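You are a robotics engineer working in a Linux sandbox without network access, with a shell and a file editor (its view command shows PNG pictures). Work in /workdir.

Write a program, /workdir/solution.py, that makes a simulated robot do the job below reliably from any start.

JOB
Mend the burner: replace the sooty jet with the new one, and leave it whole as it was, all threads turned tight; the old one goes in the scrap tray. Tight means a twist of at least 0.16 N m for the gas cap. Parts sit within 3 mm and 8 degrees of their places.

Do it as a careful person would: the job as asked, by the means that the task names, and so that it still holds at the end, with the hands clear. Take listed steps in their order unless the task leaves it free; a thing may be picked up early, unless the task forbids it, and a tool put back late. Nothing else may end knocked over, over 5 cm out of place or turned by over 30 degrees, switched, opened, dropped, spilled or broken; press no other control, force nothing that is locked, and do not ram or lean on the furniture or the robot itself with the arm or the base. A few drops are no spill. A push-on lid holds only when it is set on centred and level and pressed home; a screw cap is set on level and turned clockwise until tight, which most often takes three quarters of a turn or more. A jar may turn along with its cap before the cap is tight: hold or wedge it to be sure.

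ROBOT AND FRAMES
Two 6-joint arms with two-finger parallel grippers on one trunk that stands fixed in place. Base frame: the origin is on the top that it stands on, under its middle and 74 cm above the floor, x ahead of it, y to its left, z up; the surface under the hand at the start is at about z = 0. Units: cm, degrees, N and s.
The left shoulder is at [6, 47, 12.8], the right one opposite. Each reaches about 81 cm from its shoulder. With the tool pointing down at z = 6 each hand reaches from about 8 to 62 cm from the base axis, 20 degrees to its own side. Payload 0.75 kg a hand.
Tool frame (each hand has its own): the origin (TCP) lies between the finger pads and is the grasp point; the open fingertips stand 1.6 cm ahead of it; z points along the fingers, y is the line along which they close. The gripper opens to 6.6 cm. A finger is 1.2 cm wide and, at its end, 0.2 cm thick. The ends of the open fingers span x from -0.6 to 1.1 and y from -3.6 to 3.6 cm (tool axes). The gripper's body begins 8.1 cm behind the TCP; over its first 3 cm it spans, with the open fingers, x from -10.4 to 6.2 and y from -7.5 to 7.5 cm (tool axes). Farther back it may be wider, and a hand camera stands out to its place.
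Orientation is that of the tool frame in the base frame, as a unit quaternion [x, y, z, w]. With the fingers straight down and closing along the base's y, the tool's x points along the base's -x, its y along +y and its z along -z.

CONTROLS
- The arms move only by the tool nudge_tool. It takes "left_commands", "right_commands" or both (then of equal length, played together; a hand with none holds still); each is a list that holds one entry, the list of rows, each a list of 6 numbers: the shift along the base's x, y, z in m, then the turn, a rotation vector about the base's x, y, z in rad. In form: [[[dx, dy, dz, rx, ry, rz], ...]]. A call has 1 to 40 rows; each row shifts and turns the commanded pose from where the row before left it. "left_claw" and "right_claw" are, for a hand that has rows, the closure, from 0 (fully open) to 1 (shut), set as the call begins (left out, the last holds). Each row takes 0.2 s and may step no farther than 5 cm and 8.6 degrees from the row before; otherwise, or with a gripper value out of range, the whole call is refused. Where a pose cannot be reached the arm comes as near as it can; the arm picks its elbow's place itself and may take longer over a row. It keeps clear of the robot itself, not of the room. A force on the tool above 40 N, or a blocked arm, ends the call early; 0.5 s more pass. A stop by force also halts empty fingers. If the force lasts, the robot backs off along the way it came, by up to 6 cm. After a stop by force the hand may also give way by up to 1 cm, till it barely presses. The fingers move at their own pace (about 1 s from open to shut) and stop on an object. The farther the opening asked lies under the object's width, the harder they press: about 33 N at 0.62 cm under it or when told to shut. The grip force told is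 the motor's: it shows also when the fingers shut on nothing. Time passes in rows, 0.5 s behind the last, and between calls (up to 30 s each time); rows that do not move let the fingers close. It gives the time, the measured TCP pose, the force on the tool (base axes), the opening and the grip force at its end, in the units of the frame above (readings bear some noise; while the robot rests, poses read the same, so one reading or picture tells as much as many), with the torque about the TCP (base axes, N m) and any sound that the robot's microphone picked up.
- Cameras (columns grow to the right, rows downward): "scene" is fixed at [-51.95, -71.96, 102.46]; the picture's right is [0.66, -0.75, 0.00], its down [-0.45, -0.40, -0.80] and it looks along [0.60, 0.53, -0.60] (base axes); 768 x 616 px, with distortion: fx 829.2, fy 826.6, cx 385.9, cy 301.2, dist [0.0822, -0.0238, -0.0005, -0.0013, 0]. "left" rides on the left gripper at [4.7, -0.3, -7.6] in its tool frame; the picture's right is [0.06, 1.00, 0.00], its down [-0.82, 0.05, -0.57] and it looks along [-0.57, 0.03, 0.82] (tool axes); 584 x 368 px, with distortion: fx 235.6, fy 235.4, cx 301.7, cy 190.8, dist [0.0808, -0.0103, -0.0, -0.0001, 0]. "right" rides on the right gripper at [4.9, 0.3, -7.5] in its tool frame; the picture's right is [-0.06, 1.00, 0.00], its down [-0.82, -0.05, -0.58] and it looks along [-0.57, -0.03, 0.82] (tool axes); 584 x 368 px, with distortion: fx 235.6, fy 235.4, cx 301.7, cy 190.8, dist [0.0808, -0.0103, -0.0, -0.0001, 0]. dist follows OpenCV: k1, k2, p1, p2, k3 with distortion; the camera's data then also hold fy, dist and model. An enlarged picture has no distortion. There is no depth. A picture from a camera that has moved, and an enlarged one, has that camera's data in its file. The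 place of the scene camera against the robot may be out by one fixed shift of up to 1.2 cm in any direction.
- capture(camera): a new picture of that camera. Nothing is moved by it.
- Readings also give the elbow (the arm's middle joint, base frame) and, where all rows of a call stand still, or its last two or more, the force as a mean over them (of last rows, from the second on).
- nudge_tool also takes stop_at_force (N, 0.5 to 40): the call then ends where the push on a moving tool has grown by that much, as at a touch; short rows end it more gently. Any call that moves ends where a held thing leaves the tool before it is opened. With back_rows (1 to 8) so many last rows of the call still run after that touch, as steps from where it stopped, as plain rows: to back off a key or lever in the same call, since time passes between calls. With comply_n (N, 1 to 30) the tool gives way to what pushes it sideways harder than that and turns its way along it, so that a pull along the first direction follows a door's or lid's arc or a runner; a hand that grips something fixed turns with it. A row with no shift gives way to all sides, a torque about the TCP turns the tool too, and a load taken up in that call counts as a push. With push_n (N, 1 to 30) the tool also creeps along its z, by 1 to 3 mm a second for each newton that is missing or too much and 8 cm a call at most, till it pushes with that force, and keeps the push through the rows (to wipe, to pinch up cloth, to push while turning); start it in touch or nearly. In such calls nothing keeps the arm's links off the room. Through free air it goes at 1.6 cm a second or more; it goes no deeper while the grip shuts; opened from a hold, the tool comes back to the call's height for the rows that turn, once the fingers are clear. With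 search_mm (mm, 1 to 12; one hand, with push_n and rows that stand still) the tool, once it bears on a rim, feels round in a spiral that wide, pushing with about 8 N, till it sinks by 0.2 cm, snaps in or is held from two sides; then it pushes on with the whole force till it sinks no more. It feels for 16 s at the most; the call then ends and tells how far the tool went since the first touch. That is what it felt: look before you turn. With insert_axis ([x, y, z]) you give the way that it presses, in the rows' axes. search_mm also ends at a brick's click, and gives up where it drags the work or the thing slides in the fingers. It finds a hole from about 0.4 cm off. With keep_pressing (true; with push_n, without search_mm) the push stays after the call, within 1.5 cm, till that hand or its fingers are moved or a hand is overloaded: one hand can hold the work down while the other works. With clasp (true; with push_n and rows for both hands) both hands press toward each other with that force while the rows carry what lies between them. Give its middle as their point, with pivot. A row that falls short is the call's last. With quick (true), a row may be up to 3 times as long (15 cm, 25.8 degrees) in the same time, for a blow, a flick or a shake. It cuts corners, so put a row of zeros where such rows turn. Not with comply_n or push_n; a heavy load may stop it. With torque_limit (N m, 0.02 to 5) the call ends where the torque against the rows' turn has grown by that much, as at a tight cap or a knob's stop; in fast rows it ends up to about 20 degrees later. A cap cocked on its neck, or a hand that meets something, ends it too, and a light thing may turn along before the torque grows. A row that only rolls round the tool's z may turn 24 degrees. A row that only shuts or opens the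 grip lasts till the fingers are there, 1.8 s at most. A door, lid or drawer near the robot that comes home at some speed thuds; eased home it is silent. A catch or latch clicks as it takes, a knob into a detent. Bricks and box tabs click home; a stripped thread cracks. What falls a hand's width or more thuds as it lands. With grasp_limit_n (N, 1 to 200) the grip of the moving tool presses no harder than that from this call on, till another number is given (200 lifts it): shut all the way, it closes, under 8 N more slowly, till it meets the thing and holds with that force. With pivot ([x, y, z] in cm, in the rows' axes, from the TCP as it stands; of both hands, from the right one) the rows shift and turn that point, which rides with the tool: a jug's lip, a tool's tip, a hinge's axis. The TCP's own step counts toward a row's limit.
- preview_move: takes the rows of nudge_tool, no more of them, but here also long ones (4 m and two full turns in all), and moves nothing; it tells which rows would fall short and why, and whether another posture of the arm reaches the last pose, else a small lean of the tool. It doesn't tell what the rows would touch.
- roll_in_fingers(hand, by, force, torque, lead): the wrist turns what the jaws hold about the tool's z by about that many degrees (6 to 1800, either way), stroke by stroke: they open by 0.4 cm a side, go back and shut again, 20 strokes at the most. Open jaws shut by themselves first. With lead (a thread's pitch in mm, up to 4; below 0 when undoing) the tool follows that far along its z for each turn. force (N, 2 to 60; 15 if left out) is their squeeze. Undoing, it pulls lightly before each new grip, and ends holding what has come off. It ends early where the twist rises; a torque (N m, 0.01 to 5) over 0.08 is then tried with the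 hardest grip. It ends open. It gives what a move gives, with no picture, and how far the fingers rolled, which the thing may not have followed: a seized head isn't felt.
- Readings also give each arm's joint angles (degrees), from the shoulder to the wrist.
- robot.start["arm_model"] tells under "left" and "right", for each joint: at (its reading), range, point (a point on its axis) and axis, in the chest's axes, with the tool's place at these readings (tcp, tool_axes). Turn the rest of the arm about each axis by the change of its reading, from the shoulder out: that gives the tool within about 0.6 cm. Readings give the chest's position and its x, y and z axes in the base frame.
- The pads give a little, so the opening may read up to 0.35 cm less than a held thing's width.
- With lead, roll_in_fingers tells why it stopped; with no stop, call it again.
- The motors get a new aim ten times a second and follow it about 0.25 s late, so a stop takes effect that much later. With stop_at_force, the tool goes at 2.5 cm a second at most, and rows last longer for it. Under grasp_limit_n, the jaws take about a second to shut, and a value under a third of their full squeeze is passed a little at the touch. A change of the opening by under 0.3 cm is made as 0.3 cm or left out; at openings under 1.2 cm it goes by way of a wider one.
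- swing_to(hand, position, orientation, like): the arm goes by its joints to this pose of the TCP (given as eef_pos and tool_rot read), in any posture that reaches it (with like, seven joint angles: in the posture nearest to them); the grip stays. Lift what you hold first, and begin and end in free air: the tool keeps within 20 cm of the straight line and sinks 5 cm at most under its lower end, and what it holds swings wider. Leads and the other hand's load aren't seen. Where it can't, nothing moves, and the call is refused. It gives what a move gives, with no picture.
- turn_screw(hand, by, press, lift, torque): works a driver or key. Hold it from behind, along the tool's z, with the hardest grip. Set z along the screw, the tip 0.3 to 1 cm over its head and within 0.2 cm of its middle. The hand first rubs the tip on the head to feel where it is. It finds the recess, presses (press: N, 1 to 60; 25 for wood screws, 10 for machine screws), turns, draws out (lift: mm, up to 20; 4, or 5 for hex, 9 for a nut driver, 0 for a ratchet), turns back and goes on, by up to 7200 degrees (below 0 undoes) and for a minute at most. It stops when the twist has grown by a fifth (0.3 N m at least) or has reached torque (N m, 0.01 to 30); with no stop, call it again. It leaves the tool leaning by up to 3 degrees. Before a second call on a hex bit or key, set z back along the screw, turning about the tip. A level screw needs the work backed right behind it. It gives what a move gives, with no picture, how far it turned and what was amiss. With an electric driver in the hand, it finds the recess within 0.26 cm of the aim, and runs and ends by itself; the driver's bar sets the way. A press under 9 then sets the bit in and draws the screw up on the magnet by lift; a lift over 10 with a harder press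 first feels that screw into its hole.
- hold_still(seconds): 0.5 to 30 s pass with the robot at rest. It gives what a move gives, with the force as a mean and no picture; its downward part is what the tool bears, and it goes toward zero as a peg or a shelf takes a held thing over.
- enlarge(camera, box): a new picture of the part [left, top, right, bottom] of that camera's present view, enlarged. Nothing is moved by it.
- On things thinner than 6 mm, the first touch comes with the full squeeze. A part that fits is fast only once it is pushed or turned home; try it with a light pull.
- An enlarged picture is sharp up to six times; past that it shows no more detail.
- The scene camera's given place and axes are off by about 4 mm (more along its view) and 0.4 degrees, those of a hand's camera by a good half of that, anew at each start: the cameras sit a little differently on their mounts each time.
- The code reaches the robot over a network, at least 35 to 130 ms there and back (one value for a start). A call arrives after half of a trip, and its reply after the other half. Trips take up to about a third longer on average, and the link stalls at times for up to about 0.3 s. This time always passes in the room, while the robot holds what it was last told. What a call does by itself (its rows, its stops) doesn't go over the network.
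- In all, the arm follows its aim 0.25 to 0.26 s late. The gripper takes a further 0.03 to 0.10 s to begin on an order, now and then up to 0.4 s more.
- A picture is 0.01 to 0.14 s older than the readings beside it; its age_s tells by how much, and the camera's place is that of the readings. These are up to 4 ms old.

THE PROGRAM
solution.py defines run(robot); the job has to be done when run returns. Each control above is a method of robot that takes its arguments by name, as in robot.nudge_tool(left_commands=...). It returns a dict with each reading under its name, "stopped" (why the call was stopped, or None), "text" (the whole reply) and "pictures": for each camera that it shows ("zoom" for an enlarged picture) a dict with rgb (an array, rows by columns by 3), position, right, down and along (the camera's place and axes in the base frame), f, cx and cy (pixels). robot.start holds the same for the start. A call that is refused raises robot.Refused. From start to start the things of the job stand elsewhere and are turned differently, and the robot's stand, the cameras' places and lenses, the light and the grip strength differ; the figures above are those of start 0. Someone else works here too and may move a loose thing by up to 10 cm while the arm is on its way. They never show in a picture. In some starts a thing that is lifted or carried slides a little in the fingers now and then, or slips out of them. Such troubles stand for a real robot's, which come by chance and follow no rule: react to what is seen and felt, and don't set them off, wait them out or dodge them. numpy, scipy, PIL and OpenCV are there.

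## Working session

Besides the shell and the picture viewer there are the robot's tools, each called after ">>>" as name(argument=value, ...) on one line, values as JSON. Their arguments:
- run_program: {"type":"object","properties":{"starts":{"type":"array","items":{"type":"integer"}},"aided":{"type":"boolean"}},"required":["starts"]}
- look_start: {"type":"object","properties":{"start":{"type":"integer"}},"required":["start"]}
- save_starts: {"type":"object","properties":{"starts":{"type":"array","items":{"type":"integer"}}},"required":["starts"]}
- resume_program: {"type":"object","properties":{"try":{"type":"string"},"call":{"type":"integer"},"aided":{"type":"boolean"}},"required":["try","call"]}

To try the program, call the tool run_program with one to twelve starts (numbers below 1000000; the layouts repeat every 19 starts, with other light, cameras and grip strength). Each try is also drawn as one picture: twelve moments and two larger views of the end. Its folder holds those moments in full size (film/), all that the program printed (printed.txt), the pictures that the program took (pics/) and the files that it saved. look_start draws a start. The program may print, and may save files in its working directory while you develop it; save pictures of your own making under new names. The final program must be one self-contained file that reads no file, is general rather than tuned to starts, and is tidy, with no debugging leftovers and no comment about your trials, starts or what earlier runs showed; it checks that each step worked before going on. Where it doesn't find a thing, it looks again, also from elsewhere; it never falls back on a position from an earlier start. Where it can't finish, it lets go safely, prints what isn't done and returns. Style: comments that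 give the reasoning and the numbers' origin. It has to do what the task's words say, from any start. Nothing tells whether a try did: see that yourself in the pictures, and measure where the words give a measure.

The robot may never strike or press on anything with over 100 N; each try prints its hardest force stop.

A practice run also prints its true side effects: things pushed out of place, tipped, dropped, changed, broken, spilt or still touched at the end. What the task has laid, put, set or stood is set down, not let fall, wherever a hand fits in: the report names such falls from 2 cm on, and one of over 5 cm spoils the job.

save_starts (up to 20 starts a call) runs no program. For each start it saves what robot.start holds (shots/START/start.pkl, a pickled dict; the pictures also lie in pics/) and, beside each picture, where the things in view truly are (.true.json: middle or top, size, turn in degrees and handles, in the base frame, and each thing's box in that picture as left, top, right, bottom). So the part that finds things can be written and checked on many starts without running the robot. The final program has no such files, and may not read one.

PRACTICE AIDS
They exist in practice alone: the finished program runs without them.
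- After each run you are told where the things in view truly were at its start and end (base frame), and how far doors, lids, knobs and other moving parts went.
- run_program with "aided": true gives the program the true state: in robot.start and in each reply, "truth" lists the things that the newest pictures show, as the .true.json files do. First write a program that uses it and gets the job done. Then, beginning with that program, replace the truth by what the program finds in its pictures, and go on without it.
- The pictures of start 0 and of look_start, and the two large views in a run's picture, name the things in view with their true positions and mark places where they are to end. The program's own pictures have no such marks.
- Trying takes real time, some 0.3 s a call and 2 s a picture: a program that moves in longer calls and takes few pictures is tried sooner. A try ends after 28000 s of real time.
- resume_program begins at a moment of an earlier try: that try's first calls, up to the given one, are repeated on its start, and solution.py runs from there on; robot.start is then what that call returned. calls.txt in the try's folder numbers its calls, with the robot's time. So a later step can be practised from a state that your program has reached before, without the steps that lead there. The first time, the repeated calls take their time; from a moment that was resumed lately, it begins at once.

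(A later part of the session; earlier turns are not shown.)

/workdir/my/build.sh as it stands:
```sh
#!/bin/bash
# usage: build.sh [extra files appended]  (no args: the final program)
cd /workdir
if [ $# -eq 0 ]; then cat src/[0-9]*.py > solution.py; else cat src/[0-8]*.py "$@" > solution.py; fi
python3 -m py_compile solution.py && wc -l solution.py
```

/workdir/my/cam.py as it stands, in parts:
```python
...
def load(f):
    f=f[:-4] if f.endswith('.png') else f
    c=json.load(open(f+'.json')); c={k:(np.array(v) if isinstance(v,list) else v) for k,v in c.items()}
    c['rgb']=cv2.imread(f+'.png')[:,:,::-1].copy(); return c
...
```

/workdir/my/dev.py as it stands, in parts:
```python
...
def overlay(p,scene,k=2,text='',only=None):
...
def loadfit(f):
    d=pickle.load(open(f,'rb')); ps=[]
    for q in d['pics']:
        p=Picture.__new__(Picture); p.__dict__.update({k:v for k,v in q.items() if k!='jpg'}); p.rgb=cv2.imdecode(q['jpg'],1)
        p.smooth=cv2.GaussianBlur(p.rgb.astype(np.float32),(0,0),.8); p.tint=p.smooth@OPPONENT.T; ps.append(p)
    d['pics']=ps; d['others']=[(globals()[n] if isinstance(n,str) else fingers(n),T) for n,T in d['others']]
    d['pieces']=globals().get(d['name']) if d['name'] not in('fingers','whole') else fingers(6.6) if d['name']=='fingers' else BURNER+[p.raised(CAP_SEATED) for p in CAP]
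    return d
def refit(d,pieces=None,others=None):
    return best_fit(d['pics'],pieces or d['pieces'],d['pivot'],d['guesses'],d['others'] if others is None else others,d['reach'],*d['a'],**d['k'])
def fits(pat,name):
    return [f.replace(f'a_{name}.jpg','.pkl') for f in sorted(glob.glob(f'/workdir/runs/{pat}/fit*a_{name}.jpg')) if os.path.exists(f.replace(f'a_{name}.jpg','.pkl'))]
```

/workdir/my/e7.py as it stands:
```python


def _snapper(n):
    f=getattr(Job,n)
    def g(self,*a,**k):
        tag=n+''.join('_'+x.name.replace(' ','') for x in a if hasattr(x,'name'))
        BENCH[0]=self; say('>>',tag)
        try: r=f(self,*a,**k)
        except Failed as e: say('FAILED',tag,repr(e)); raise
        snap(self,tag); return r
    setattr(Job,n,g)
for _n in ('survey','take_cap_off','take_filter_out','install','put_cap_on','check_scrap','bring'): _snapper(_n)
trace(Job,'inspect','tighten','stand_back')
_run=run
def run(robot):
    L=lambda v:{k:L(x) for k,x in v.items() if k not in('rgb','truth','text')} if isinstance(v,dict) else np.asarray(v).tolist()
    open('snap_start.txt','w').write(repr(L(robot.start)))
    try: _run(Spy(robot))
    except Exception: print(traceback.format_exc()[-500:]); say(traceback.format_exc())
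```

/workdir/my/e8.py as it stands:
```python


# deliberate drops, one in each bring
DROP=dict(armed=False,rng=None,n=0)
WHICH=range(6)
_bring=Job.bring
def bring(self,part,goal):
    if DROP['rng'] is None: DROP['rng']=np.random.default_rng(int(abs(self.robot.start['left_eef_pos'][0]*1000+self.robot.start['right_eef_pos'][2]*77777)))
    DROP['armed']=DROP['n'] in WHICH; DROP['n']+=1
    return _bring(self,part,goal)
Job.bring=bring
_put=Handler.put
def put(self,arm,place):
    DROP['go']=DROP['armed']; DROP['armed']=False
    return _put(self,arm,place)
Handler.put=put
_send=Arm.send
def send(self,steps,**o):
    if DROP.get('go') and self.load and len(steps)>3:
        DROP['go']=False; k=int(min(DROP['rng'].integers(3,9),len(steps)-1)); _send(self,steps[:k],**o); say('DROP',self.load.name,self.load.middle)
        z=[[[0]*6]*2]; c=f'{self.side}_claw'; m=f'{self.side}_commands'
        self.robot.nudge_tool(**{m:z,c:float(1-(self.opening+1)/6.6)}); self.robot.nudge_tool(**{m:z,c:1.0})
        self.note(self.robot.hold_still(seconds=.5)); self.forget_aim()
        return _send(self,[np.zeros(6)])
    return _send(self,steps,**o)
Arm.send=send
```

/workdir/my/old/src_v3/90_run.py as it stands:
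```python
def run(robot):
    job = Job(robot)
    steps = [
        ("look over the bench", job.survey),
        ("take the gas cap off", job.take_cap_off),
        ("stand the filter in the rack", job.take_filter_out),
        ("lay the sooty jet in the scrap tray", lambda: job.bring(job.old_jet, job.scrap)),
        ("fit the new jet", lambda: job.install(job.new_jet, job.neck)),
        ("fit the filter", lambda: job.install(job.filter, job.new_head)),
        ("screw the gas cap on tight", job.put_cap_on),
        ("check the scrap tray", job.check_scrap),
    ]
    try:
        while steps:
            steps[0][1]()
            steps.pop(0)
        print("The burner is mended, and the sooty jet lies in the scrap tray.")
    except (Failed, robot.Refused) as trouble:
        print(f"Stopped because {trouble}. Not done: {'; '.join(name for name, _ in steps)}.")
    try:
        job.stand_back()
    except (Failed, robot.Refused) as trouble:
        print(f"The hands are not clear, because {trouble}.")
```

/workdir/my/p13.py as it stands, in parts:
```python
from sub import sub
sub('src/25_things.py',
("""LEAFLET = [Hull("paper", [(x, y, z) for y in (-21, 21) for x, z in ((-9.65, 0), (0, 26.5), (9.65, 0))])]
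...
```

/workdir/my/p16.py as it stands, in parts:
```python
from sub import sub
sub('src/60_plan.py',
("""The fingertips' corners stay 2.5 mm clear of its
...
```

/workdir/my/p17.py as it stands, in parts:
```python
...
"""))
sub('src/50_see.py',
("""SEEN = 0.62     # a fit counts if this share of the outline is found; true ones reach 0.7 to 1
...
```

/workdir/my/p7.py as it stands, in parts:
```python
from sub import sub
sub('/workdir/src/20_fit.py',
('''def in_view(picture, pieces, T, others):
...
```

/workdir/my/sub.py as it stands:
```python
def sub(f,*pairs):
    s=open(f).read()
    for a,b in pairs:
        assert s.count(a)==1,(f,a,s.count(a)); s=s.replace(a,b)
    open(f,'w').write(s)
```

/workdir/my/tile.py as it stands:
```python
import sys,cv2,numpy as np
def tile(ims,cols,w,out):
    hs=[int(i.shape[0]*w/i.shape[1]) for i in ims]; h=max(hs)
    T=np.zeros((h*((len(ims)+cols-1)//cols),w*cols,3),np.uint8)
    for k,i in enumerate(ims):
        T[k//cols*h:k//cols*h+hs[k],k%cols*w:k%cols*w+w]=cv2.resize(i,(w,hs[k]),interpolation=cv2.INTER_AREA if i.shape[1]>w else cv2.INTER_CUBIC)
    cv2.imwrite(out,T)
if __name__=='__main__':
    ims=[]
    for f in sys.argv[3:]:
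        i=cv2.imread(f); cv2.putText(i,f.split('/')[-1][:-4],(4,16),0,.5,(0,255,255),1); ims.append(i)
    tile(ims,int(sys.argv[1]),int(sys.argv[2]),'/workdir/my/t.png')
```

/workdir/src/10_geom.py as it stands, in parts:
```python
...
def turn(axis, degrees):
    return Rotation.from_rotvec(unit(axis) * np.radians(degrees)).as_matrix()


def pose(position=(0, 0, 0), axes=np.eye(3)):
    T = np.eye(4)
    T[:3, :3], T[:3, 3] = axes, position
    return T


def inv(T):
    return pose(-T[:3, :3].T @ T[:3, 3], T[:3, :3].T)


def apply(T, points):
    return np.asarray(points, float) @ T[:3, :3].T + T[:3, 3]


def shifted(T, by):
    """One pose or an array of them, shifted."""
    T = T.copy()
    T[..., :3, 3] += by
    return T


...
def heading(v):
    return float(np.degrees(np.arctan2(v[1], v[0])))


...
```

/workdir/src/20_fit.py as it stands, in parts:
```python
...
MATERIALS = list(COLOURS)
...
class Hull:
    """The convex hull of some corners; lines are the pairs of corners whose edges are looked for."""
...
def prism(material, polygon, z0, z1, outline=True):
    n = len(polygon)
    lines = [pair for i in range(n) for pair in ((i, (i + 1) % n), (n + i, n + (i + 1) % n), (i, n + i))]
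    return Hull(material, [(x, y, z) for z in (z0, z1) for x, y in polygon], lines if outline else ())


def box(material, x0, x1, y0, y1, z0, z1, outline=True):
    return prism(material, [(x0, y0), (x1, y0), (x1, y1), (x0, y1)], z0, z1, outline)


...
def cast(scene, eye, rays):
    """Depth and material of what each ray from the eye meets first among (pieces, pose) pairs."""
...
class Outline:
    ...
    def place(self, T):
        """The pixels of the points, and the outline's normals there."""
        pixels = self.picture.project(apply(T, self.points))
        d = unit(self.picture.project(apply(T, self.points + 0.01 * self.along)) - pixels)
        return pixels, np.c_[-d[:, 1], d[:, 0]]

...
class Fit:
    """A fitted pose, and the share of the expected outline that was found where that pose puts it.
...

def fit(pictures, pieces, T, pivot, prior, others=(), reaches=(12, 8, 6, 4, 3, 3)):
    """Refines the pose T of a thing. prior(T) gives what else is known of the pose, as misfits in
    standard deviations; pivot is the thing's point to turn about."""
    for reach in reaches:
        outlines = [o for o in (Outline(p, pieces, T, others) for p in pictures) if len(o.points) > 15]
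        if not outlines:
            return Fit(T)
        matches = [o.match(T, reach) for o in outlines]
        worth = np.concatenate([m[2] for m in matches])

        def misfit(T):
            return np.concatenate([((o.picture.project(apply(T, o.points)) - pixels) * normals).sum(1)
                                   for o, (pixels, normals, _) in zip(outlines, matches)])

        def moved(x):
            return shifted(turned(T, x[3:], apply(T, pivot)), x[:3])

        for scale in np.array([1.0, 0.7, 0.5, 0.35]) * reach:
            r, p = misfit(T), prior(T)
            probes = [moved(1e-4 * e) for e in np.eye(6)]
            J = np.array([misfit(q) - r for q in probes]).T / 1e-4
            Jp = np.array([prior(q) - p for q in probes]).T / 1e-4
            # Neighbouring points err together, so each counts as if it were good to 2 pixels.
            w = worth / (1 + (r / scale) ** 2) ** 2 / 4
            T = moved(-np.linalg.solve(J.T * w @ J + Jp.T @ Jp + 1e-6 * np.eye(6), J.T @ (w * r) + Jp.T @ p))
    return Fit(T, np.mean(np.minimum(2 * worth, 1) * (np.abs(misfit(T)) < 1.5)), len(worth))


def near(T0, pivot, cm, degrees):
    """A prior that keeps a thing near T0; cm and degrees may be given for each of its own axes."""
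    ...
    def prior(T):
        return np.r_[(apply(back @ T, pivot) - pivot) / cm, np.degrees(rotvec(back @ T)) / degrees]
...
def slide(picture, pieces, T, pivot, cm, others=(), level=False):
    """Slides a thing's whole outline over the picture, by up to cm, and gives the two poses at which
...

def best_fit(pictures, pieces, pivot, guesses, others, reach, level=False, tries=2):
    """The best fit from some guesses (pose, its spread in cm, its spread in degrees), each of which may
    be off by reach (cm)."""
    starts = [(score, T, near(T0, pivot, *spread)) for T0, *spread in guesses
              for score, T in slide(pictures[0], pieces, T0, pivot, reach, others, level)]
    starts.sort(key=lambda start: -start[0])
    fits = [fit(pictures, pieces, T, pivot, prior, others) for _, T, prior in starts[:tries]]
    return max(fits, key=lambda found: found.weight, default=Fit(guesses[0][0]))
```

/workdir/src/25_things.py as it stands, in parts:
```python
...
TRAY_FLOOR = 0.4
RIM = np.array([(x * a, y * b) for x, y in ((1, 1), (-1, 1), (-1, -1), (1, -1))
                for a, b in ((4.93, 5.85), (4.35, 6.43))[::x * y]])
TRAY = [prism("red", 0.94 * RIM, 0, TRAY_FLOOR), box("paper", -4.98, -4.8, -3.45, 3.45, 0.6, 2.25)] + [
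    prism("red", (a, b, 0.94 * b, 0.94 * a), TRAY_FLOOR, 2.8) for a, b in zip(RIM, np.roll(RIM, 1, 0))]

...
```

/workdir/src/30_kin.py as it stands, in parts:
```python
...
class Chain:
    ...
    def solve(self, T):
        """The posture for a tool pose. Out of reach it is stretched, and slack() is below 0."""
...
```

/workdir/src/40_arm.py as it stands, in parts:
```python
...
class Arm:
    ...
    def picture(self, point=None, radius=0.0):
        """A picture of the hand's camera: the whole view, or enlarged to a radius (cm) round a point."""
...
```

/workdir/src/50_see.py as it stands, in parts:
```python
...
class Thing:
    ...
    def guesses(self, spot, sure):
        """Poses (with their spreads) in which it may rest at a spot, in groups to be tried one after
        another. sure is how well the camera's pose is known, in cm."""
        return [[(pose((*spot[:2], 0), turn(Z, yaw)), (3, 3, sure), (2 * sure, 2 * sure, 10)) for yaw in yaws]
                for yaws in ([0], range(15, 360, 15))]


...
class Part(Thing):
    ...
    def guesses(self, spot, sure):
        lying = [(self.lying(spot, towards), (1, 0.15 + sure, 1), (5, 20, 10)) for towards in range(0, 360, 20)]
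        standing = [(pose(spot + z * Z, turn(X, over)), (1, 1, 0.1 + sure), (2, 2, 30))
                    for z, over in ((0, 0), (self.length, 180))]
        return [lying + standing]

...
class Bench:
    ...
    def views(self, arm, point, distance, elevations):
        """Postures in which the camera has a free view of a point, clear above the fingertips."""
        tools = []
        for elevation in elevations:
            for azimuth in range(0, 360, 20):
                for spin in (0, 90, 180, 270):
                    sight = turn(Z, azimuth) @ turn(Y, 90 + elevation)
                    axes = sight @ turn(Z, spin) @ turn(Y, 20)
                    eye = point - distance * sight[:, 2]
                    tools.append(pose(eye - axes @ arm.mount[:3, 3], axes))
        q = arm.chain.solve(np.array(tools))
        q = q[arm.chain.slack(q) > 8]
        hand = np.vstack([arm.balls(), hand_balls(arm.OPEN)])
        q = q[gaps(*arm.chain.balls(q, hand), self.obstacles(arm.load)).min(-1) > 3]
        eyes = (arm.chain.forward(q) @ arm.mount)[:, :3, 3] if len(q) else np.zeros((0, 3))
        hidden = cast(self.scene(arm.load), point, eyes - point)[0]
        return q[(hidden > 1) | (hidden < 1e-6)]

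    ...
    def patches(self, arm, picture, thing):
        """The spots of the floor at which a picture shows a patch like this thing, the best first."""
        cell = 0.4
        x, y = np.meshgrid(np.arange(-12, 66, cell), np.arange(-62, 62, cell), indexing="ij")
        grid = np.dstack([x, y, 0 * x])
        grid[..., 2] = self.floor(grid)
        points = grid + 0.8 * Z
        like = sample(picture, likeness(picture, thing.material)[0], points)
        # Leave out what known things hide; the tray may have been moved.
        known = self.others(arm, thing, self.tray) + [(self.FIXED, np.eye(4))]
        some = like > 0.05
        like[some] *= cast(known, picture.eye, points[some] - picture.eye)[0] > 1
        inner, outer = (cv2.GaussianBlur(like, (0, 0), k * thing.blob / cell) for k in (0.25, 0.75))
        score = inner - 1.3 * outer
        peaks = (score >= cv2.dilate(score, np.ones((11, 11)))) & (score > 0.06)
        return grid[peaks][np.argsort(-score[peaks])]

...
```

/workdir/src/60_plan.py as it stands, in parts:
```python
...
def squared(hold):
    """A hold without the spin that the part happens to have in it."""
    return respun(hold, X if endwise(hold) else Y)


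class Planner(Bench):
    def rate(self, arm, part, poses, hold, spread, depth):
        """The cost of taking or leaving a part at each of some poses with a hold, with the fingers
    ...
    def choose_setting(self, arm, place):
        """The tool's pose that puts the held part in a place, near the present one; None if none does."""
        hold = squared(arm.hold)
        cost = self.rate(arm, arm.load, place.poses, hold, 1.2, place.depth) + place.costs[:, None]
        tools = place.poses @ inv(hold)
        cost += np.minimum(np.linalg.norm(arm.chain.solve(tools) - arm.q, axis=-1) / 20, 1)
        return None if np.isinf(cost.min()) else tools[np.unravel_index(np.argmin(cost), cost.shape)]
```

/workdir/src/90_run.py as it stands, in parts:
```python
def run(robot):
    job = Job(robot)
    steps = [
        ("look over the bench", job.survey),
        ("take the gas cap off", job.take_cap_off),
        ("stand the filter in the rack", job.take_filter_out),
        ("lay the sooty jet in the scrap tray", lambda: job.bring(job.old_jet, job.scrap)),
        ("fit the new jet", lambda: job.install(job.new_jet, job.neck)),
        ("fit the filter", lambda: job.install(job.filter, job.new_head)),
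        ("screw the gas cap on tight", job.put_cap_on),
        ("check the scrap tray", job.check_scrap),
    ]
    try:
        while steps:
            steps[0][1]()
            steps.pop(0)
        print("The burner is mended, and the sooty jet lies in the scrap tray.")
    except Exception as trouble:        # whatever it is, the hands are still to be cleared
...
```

View /workdir/my/t.png

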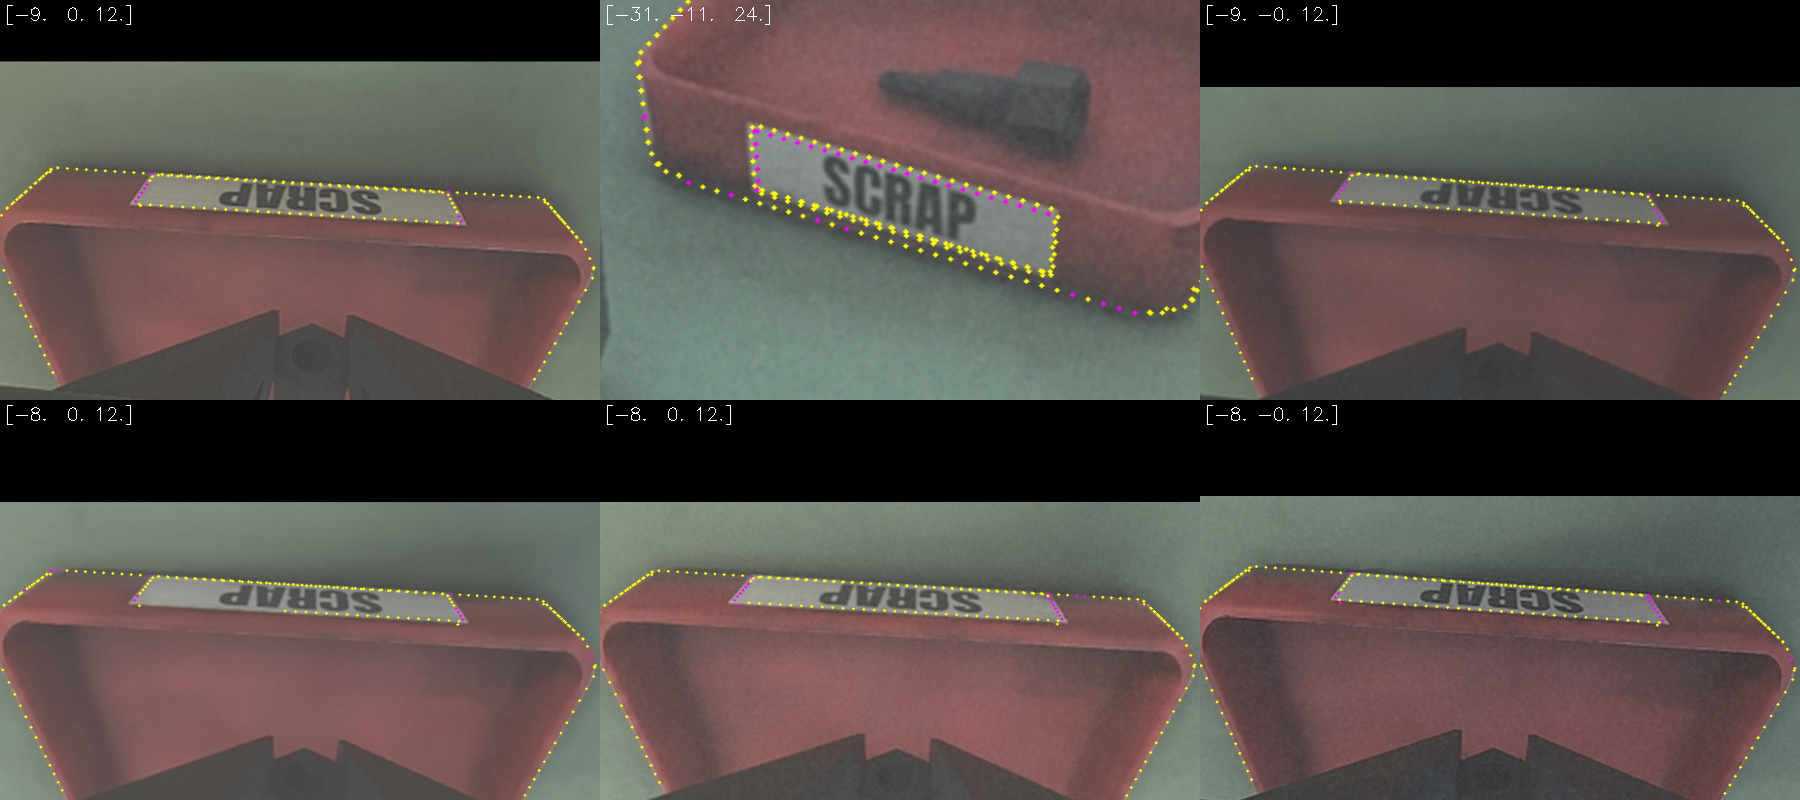

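```bash
cd /workdir && export OMP_NUM_THREADS=1; cat > my/p18.py <<'E'
from sub import sub
sub('src/25_things.py',
("""TRAY = [prism("red", 0.94 * RIM, 0, TRAY_FLOOR), box("paper", -4.98, -4.8, -3.45, 3.45, 0.6, 2.25)] + [
""","""LABEL = Hull("paper", [(x, y, z) for x in (-4.98, -4.8) for y in (-3.54, 3.54) for z in (0.6, 2.25)],
             [(0, 1), (1, 3), (3, 2), (2, 0)])
TRAY = [prism("red", 0.94 * RIM, 0, TRAY_FLOOR), LABEL] + [
"""))
sub('src/50_see.py',
("""        tools = []
        for elevation in elevations:""","""        tools, dip = [], 10 if arm.load else 20     # the fingertips show 22 degrees off the tool's z
        for elevation in elevations:"""),
("turn(Y, 20)","turn(Y, dip)"))
sub('src/60_plan.py',
("""        \"\"\"The tool's pose that puts the held part in a place, near the present one; None if none does.\"\"\"
        hold = squared(arm.hold)
        cost = self.rate(arm, arm.load, place.poses, hold, 1.2, place.depth) + place.costs[:, None]
        tools = place.poses @ inv(hold)
        cost += np.minimum(np.linalg.norm(arm.chain.solve(tools) - arm.q, axis=-1) / 20, 1)
        return None if np.isinf(cost.min()) else tools[np.unravel_index(np.argmin(cost), cost.shape)]
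""","""        \"\"\"The tool's pose that puts the held part in a place, near the present one; None if none does.
        If the part sits too high in the fingers for that, it is left to sink the last millimetres.\"\"\"
        hold = squared(arm.hold)
        for above in (0, 0.15, 0.3):
            poses = shifted(place.poses, above * Z)
            cost = self.rate(arm, arm.load, poses, hold, 1.2, place.depth) + place.costs[:, None]
            tools = poses @ inv(hold)
            cost += np.minimum(np.linalg.norm(arm.chain.solve(tools) - arm.q, axis=-1) / 20, 1)
            if np.isfinite(cost.min()):
                return tools[np.unravel_index(np.argmin(cost), cost.shape)]
        return None
"""))
E
PYTHONPATH=my python3 my/p18.py; cat > my/t43.py <<'E'
from dev import *
rows=[]
for f in fits('033_*','TRAY')+fits('027_*','TRAY'):
    d=loadfit(f); r=refit(d); pv=d['pivot']
    out=[d['support'],r.support]
    if len(d['guesses'])==1 and d['reach']==2.0:
        T,*sp=d['guesses'][0]; d['guesses']=[(pose(T[:3,3]*(1,1,0),turn(Z,heading(T[:,0]))),*sp)]; r2=refit(d); out+=[r2.support,r.pose[2,3],r2.pose[2,3]]
    rows.append((out,f[14:]))
rows.sort(); print(len(rows)); 
for o,f in rows[:16]: print(np.round(o,2),f)
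a=np.array([o for o,f in rows if len(o)>2]); print(np.percentile(a,[0,10,50,100],axis=0))
E
cd my; python3 t43.py
```

```text
100
[0. 0.] 033_start51/fit021.pkl
[0. 0.] 033_start51/fit022.pkl
[0.15 0.15] 033_start51/fit019.pkl
[0.2  0.18] 027_start42/fit018.pkl
[0.24 0.24] 033_start51/fit015.pkl
[0.31 0.31] 033_start51/fit023.pkl
[0.32 0.32 0.32 0.01 0.01] 033_start56/fit037.pkl
[ 0.39  0.39  0.51 -0.03 -0.29] 033_start56/fit031.pkl
[0.39 0.4 ] 027_start41/fit016.pkl
[0.39 0.4 ] 033_start51/fit020.pkl
[0.42 0.52] 033_start51/fit018.pkl
[0.43 0.38] 027_start42/fit014.pkl
[0.44 0.44] 033_start51/fit024.pkl
[ 0.46  0.46  0.46  0.03 -0.01] 033_start56/fit034.pkl
[0.49 0.48] 033_start51/fit016.pkl
[0.51 0.5 ] 027_start42/fit019.pkl
[[ 0.324  0.324  0.324 -0.055 -0.287]
 [ 0.669  0.685  0.705 -0.046 -0.054]
 [ 0.94   0.94   0.958  0.009 -0.001]
 [ 1.     1.     1.     0.122  0.104]]
```

```bash
cd /workdir && export OMP_NUM_THREADS=1; sed -n '/seek scrap tray/,/SNAP survey/p' runs/033_start51/log.txt | head -40 | grep -E "fit|seek" | cut -c1-130; cat > my/t44.py <<'E'
from dev import *
d=loadfit('/workdir/runs/033_start56/fit031.pkl'); p=d['pics'][0]
T,*sp=d['guesses'][0]; print(T[:3,3]); 
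a=overlay(p,[(TRAY,T)]+d['others'],2,'guess',1)
d['guesses']=[(pose(T[:3,3]*(1,1,0),turn(Z,heading(T[:,0]))),*sp)]; r=refit(d)
b=overlay(p,[(TRAY,r.pose)]+d['others'],2,'refit',1)
c=[cv2.imread(f) for f in sorted(glob.glob('/workdir/runs/033_start51/fit0*a_TRAY.jpg'))[0:12:3]]
top=np.hstack([a[:500],b[:500]]); bot=np.hstack(c)
cv2.imwrite('/workdir/my/t.png',cv2.resize(np.vstack([top,bot[:,:top.shape[1]]]),None,fx=.8,fy=.8))
E
cd my; python3 t44.py
```

```text
  84.5 #44 > seek scrap tray
  88.4 #48   fit15 TRAY sup 0.24 at [22.   -2.59  1.5 ] moved [-0.8   4.21  0.  ] rot [ 0.   0.  -0.2] z [ 0. -0.  1.] 0.2s
  88.4 #48   fit16 TRAY sup 0.49 at [23.9 -2.6  1.5] moved [1.1 4.2 0. ] rot [  0.   -0.  -15.2] z [-0. -0.  1.] 1.5s
  91.9 #51   fit17 TRAY sup 0.51 at [23.84 -2.6   1.5 ] moved [ 0.64  4.2  -0.  ] rot [ 0.  -0.   0.1] z [-0. -0.  1.] 0.2s
  91.9 #51   fit18 TRAY sup 0.42 at [25.33 -4.09  1.5 ] moved [2.13 2.71 0.  ] rot [  -0.    -0.  -104.8] z [-0.  0.  1.] 1.4s
  98.4 #56   fit19 TRAY sup 0.15 at [23.9  -1.82  1.5 ] moved [ 0.7   4.98 -0.  ] rot [ -0.   -0.  -14.3] z [-0.  0.  1.] 0.2s
  98.4 #56   fit20 TRAY sup 0.39 at [22.18 -2.56  1.51] moved [-1.02  4.24  0.01] rot [ -0.  -0. 165.] z [-0. -0.  1.] 1.5s
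 102.1 #59   fit21 TRAY sup 0.00 at [24.73 -1.85  1.5 ] moved [3.13 4.95 0.  ] rot [0. 0. 0.] z [0. 0. 1.] 0.1s
 102.1 #59   fit22 TRAY sup 0.00 at [25.05 -2.07  1.5 ] moved [3.45 4.73 0.  ] rot [  0.   0. 165.] z [0. 0. 1.] 0.9s
 105.6 #62   fit23 TRAY sup 0.31 at [22.2 -2.6  1.5] moved [-1.   4.2  0. ] rot [ 0.  -0.  -0.9] z [-0. -0.  1.] 0.2s
 105.6 #62   fit24 TRAY sup 0.44 at [22.22 -2.6   1.51] moved [-0.98  4.2   0.01] rot [ -0.   -0.  164.2] z [-0. -0.  1.] 1.6s
 115.3 #67   fit25 TRAY sup 0.51 at [22.6 -2.6  1.5] moved [-1.4  4.2  0. ] rot [-0.   0.  -0.2] z [0. 0. 1.] 0.2s
 115.3 #67   fit26 TRAY sup 0.58 at [22.58 -2.6   1.5 ] moved [-1.42  4.2  -0.  ] rot [  0.   0. 165.] z [0. 0. 1.] 1.4s
 123.3 #71   fit27 TRAY sup 0.86 at [22.31 33.07  1.65] moved [-0.09 -0.13  0.15] rot [ 0.  -0.  -0.2] z [-0. -0.  1.] 0.2s
 586.8 #298 > seek scrap tray
[22.302 38.022  0.232]
```

View /workdir/my/t.png

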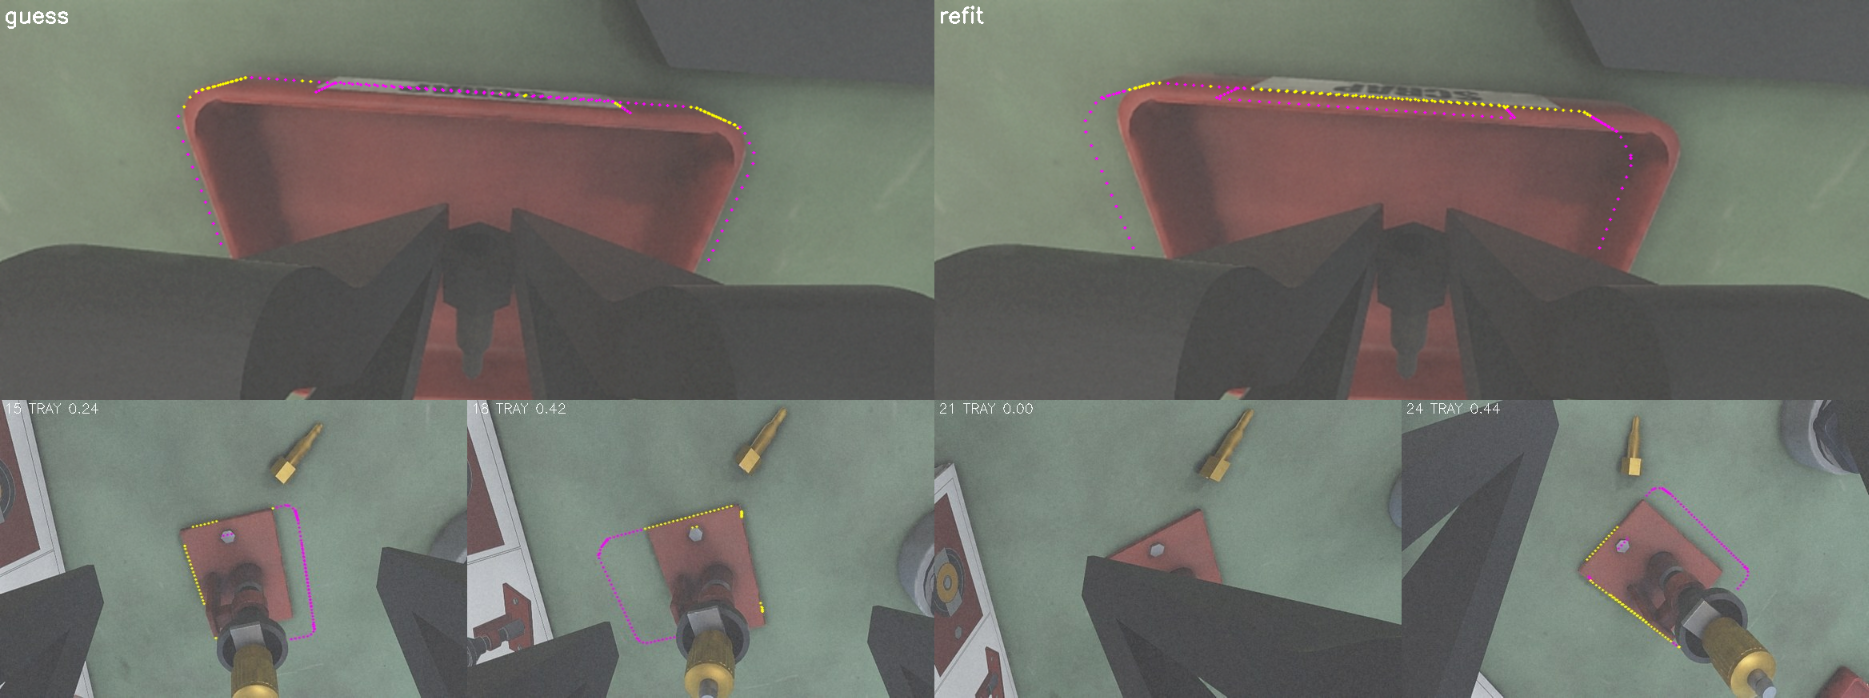

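```bash
cd /workdir && export OMP_NUM_THREADS=1; cat > my/t45.py <<'E'
from dev import *
for f in ['/workdir/runs/033_start56/fit031.pkl']:
    d=loadfit(f); p=d['pics'][0]; T,*sp=d['guesses'][0]
    for G in (T,pose(T[:3,3]*(1,1,0),turn(Z,heading(T[:,0])))):
        print([(round(float(s),3),(t-G)[:3,3].round(2)) for s,t in slide(p,TRAY,G,d['pivot'],2.0,d['others'],True)])
        r=fit([p],TRAY,G,d['pivot'],near(G,d['pivot'],*sp),d['others']); print(r.support,r.weight,r.pose[:3,3],heading(r.pose[:,0]))
        r=fit([p],TRAY,G,d['pivot'],near(G,d['pivot'],*sp),d['others'],reaches=(6,4,3,3)); print(r.support,r.weight,r.pose[:3,3],heading(r.pose[:,0]))
E
cd my; python3 t45.py
```

```text
[(0.473, array([0.18, 0.01, 0.  ])), (0.093, array([1.69, 0.56, 0.  ]))]
0.3944901245987806 -21.7350343326512 [22.427 37.88  -0.034] -1.6365772190473769
0.8634325460659202 67.59845356826116 [22.234 37.964 -0.057] -0.01843866489563539
[(0.528, array([0.18, 0.01, 0.  ])), (0.344, array([ 0.12, -1.98,  0.  ]))]
0.38246137543348396 -24.33049528526882 [22.426 37.878 -0.062] -1.6608572298954665
0.8696846586966495 69.13103117627345 [22.234 37.964 -0.064] -0.008993205749678702
```

```bash
cd /workdir && export OMP_NUM_THREADS=1; cat > my/p19.py <<'E'
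from sub import sub
sub('src/20_fit.py',
("""    fits = [fit(pictures, pieces, T, pivot, prior, others) for _, T, prior in starts[:tries]]
    return max(fits, key=lambda found: found.weight, default=Fit(guesses[0][0]))
""","""    fits = []
    for reaches in ((12, 8, 6, 4, 3, 3), (6, 4, 3, 3)):     # a long reach may catch on a parallel edge nearby
        fits += [fit(pictures, pieces, T, pivot, prior, others, reaches) for _, T, prior in starts[:tries]]
        best = max(fits, key=lambda found: found.weight, default=Fit(guesses[0][0]))
        if best.support > 0.8:
            break
    return best
"""),
("""others=(), reaches=(12, 8, 6, 4, 3, 3)):
    \"\"\"Refines the pose T of a thing. prior(T) gives what else is known of the pose, as misfits in
    standard deviations; pivot is the thing's point to turn about.\"\"\"""",
"""others, reaches):
    \"\"\"Refines the pose T of a thing, seeking its edges within each of some reaches (pixels) in turn.
    prior(T) gives what else is known of the pose, as misfits in standard deviations; pivot is the
    thing's point to turn about.\"\"\""""))
sub('src/50_see.py',
("""        # Leave out what known things hide; the tray may have been moved.
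""","""        # Leave out what known things hide, and their own patches of that colour; the tray may have been moved.
"""),
("""        like[some] *= cast(known, picture.eye, points[some] - picture.eye)[0] > 1
""","""        depth, material = cast(known, picture.eye, points[some] - picture.eye)
        like[some] *= (depth > 1) & (material != MATERIALS.index(thing.material))
"""))
E
PYTHONPATH=my python3 my/p19.py; cat > my/t46.py <<'E'
from dev import *
for name in ('FILTER','CAP','OLD_JET','NEW_JET','RACK','TRAY','BURNER','whole','fingers'):
  out=[]
  for f in fits('033_*',name)+fits('027_*',name)+fits('025_*',name):
    d=pickle.load(open(f,'rb'))
    if d['support']>.8: continue
    d=loadfit(f); r=refit(d); pv=d['pivot']
    if abs(r.support-d['support'])>.04 and r.support>.55: out.append(f"{d['support']:.2f}>{r.support:.2f}(w{r.weight:.0f},{np.linalg.norm(apply(r.pose,pv)-apply(d['pose'],pv)):.2f},{f[14:].replace('start','').replace('/fit',':')[:-4]})")
  print(name,*out)
E
cd my; time python3 t46.py
```

```text
FILTER 0.72>0.77(w20,0.07,027_38:074) 0.53>0.64(w15,0.08,025_28:073) 0.63>0.71(w20,0.00,025_29:041) 0.80>0.85(w45,0.00,025_31:078)
CAP 0.48>0.74(w44,0.69,025_30:022)
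OLD_JET
NEW_JET 0.76>0.97(w16,0.13,027_38:071) 0.77>0.95(w28,0.01,027_39:067) 0.66>0.79(w8,0.02,027_39:070)
RACK
TRAY 0.71>0.91(w68,0.57,033_50:073) 0.00>0.84(w8,0.43,033_51:022)
BURNER
whole
fingers
real	5m8.384s
user	4m56.212s
sys	0m13.515s
```

```bash
cd /workdir/my && export OMP_NUM_THREADS=1; cat > t45.py <<'E'
from dev import *
for f in ['/workdir/runs/033_start56/fit031.pkl']:
    d=loadfit(f); p=d['pics'][0]; T,*sp=d['guesses'][0]
    for G in (T,pose(T[:3,3]*(1,1,0),turn(Z,heading(T[:,0])))):
        d['guesses']=[(G,*sp)]; r=refit(d); print(r.support,r.weight,r.pose[:3,3],heading(r.pose[:,0]))
E
python3 t45.py
```

```text
0.542897488841627 9.22296010094981 [22.515 37.965 -0.036] -0.03993290028425272
0.5422251850203947 9.078414779384868 [22.515 37.964 -0.052] -0.03333679321765534
```

```bash
cd /workdir && export OMP_NUM_THREADS=1; cat > my/p20.py <<'E'
s=open('src/20_fit.py').read()
i=s.index('def best_fit')
s=s[:i]+'''def best_fit(pictures, pieces, pivot, guesses, others, reach, level=False, tries=2):
    """The best fit from some guesses (pose, its spread in cm, its spread in degrees), each of which may
    be off by reach (cm)."""
    guesses = [(T0, near(T0, pivot, *spread)) for T0, *spread in guesses]
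    slid = [(score, T, prior) for T0, prior in guesses
            for score, T in slide(pictures[0], pieces, T0, pivot, reach, others, level)]
    starts = [start[1:] for start in sorted(slid, key=lambda start: -start[0])[:tries]]
    best = None
    # Sliding and a long reach may both catch on a parallel edge nearby, so a second round does with less.
    for starts, reaches in ((starts or guesses[:1], (12, 8, 6, 4, 3, 3)), (starts[:2] + guesses[:1], (6, 4, 3, 3))):
        fits = [fit(pictures, pieces, T, pivot, prior, others, reaches) for T, prior in starts]
        best = max(fits + [best] * bool(best), key=lambda found: found.weight)
        if best.support > 0.8:
            break
    return best


'''
s=s.replace('''    best = None
    # Sliding''','''    fits = []
    # Sliding''').replace('''(starts or guesses[:1], (12''','''(starts, (12''').replace('''        fits = [fit(pictures, pieces, T, pivot, prior, others, reaches) for T, prior in starts]
        best = max(fits + [best] * bool(best), key=lambda found: found.weight)
''','''        fits += [fit(pictures, pieces, T, pivot, prior, others, reaches) for T, prior in starts]
        best = max(fits, key=lambda found: found.weight, default=Fit(guesses[0][0]))
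''')
open('src/20_fit.py','w').write(s)
E
python3 my/p20.py; tail -20 src/20_fit.py; cd my; python3 t45.py; time python3 t46.py
```

```text
    return found


def best_fit(pictures, pieces, pivot, guesses, others, reach, level=False, tries=2):
    """The best fit from some guesses (pose, its spread in cm, its spread in degrees), each of which may
    be off by reach (cm)."""
    guesses = [(T0, near(T0, pivot, *spread)) for T0, *spread in guesses]
    slid = [(score, T, prior) for T0, prior in guesses
            for score, T in slide(pictures[0], pieces, T0, pivot, reach, others, level)]
    starts = [start[1:] for start in sorted(slid, key=lambda start: -start[0])[:tries]]
    fits = []
    # Sliding and a long reach may both catch on a parallel edge nearby, so a second round does with less.
    for starts, reaches in ((starts, (12, 8, 6, 4, 3, 3)), (starts[:2] + guesses[:1], (6, 4, 3, 3))):
        fits += [fit(pictures, pieces, T, pivot, prior, others, reaches) for T, prior in starts]
        best = max(fits, key=lambda found: found.weight, default=Fit(guesses[0][0]))
        if best.support > 0.8:
            break
    return best


0.8634325460659202 67.59845356826116 [22.234 37.964 -0.057] -0.01843866489563539
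0.8696846586966495 69.13103117627345 [22.234 37.964 -0.064] -0.008993205749678702
FILTER 0.72>0.81(w23,0.39,027_38:074) 0.53>0.82(w34,0.11,025_28:073) 0.63>0.71(w20,0.00,025_29:041) 0.80>0.87(w47,0.00,025_31:078)
CAP 0.79>0.83(w51,0.04,033_59:020) 0.48>0.74(w44,0.69,025_30:022)
OLD_JET
NEW_JET 0.74>0.96(w30,0.12,033_57:050) 0.62>0.67(w5,0.10,027_38:077) 0.77>0.95(w28,0.01,027_39:067) 0.66>0.79(w8,0.02,027_39:070) 0.74>1.00(w29,0.16,027_46:046)
RACK
TRAY 0.71>0.91(w68,0.57,033_50:073) 0.39>0.86(w68,0.21,033_56:031)
BURNER
whole
fingers
real	4m18.641s
user	4m10.469s
sys	0m11.424s
```

```bash
cd /workdir && cat > my/mv.py <<'E'
import sys,re,numpy as np
for run in sys.argv[1:]:
    last={}; cur=None
    try: L=open(run+'/log.txt').read().split('\n')
    except: continue
    for l in L:
        m=re.search(r'> pick (.*)',l)
        if m: cur=m[1].strip(); grasp=False
        if 'home_in' in l: grasp=True
        if 'SNAP bring' in l: cur=None
        m=re.search(r'^\s*(\S+) #\d+\s+truth (.*?) \[(.*?)\]',l)
        if m:
            p=np.array(eval(m[3]))
            if m[2] in last and np.linalg.norm(p-last[m[2]])>1.0 and not (cur==m[2] and grasp) and m[2]!='gas cap' or (m[2]=='gas cap' and m[2] in last and abs(p[2]-last[m[2]][2])<.3 and p[2]<4 and np.linalg.norm(p-last[m[2]])>2 and not (cur==m[2] and grasp)): print(run,m[1],m[2],last[m[2]],p,'during',cur)
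            last[m[2]]=p
E
python3 my/mv.py runs/02[0-7]_* runs/033_* | head -40
```

```text
runs/021_start16 325.6 gas cap [ 39.8 -42.2   3.1] [ 34.  -47.1   3.1] during gas cap
runs/023_start20 197.2 leaflet [63.1 10.3 13.3] [64.2 10.3 13.3] during gas cap
runs/024_start20 172.0 leaflet [63.1 10.3 13.3] [64.5 10.3 13.3] during gas cap
runs/024_start24 662.8 gas cap [40.6 -0.2  3.1] [48.2 -6.3  3.1] during gas cap
runs/024_start27 246.8 sooty jet [27.   2.  13.1] [28.7  2.4 14. ] during gas filter
runs/024_start27 249.2 sooty jet [28.7  2.4 14. ] [35.3 -0.4  0.6] during gas filter
runs/025_start22 189.5 leaflet [54.7 -9.4 13.3] [58.  -9.3 13.3] during gas cap
runs/025_start25 245.9 sooty jet [27.   2.  12.8] [27.   2.  13.9] during gas filter
runs/025_start25 247.7 sooty jet [27.   2.  13.9] [27.   1.9 16.8] during gas filter
runs/025_start25 249.3 sooty jet [27.   1.9 16.8] [30.  -3.4 17. ] during gas filter
runs/025_start25 250.5 sooty jet [30.  -3.4 17. ] [34.6 -5.3  0.6] during gas filter
```

```bash
cd /workdir && rm -rf runs/02[1-4]_*/fit*.pkl; my/build.sh my/dbg.py src/90_run.py my/e7.py my/e8.py
```

```text
1840 solution.py
```

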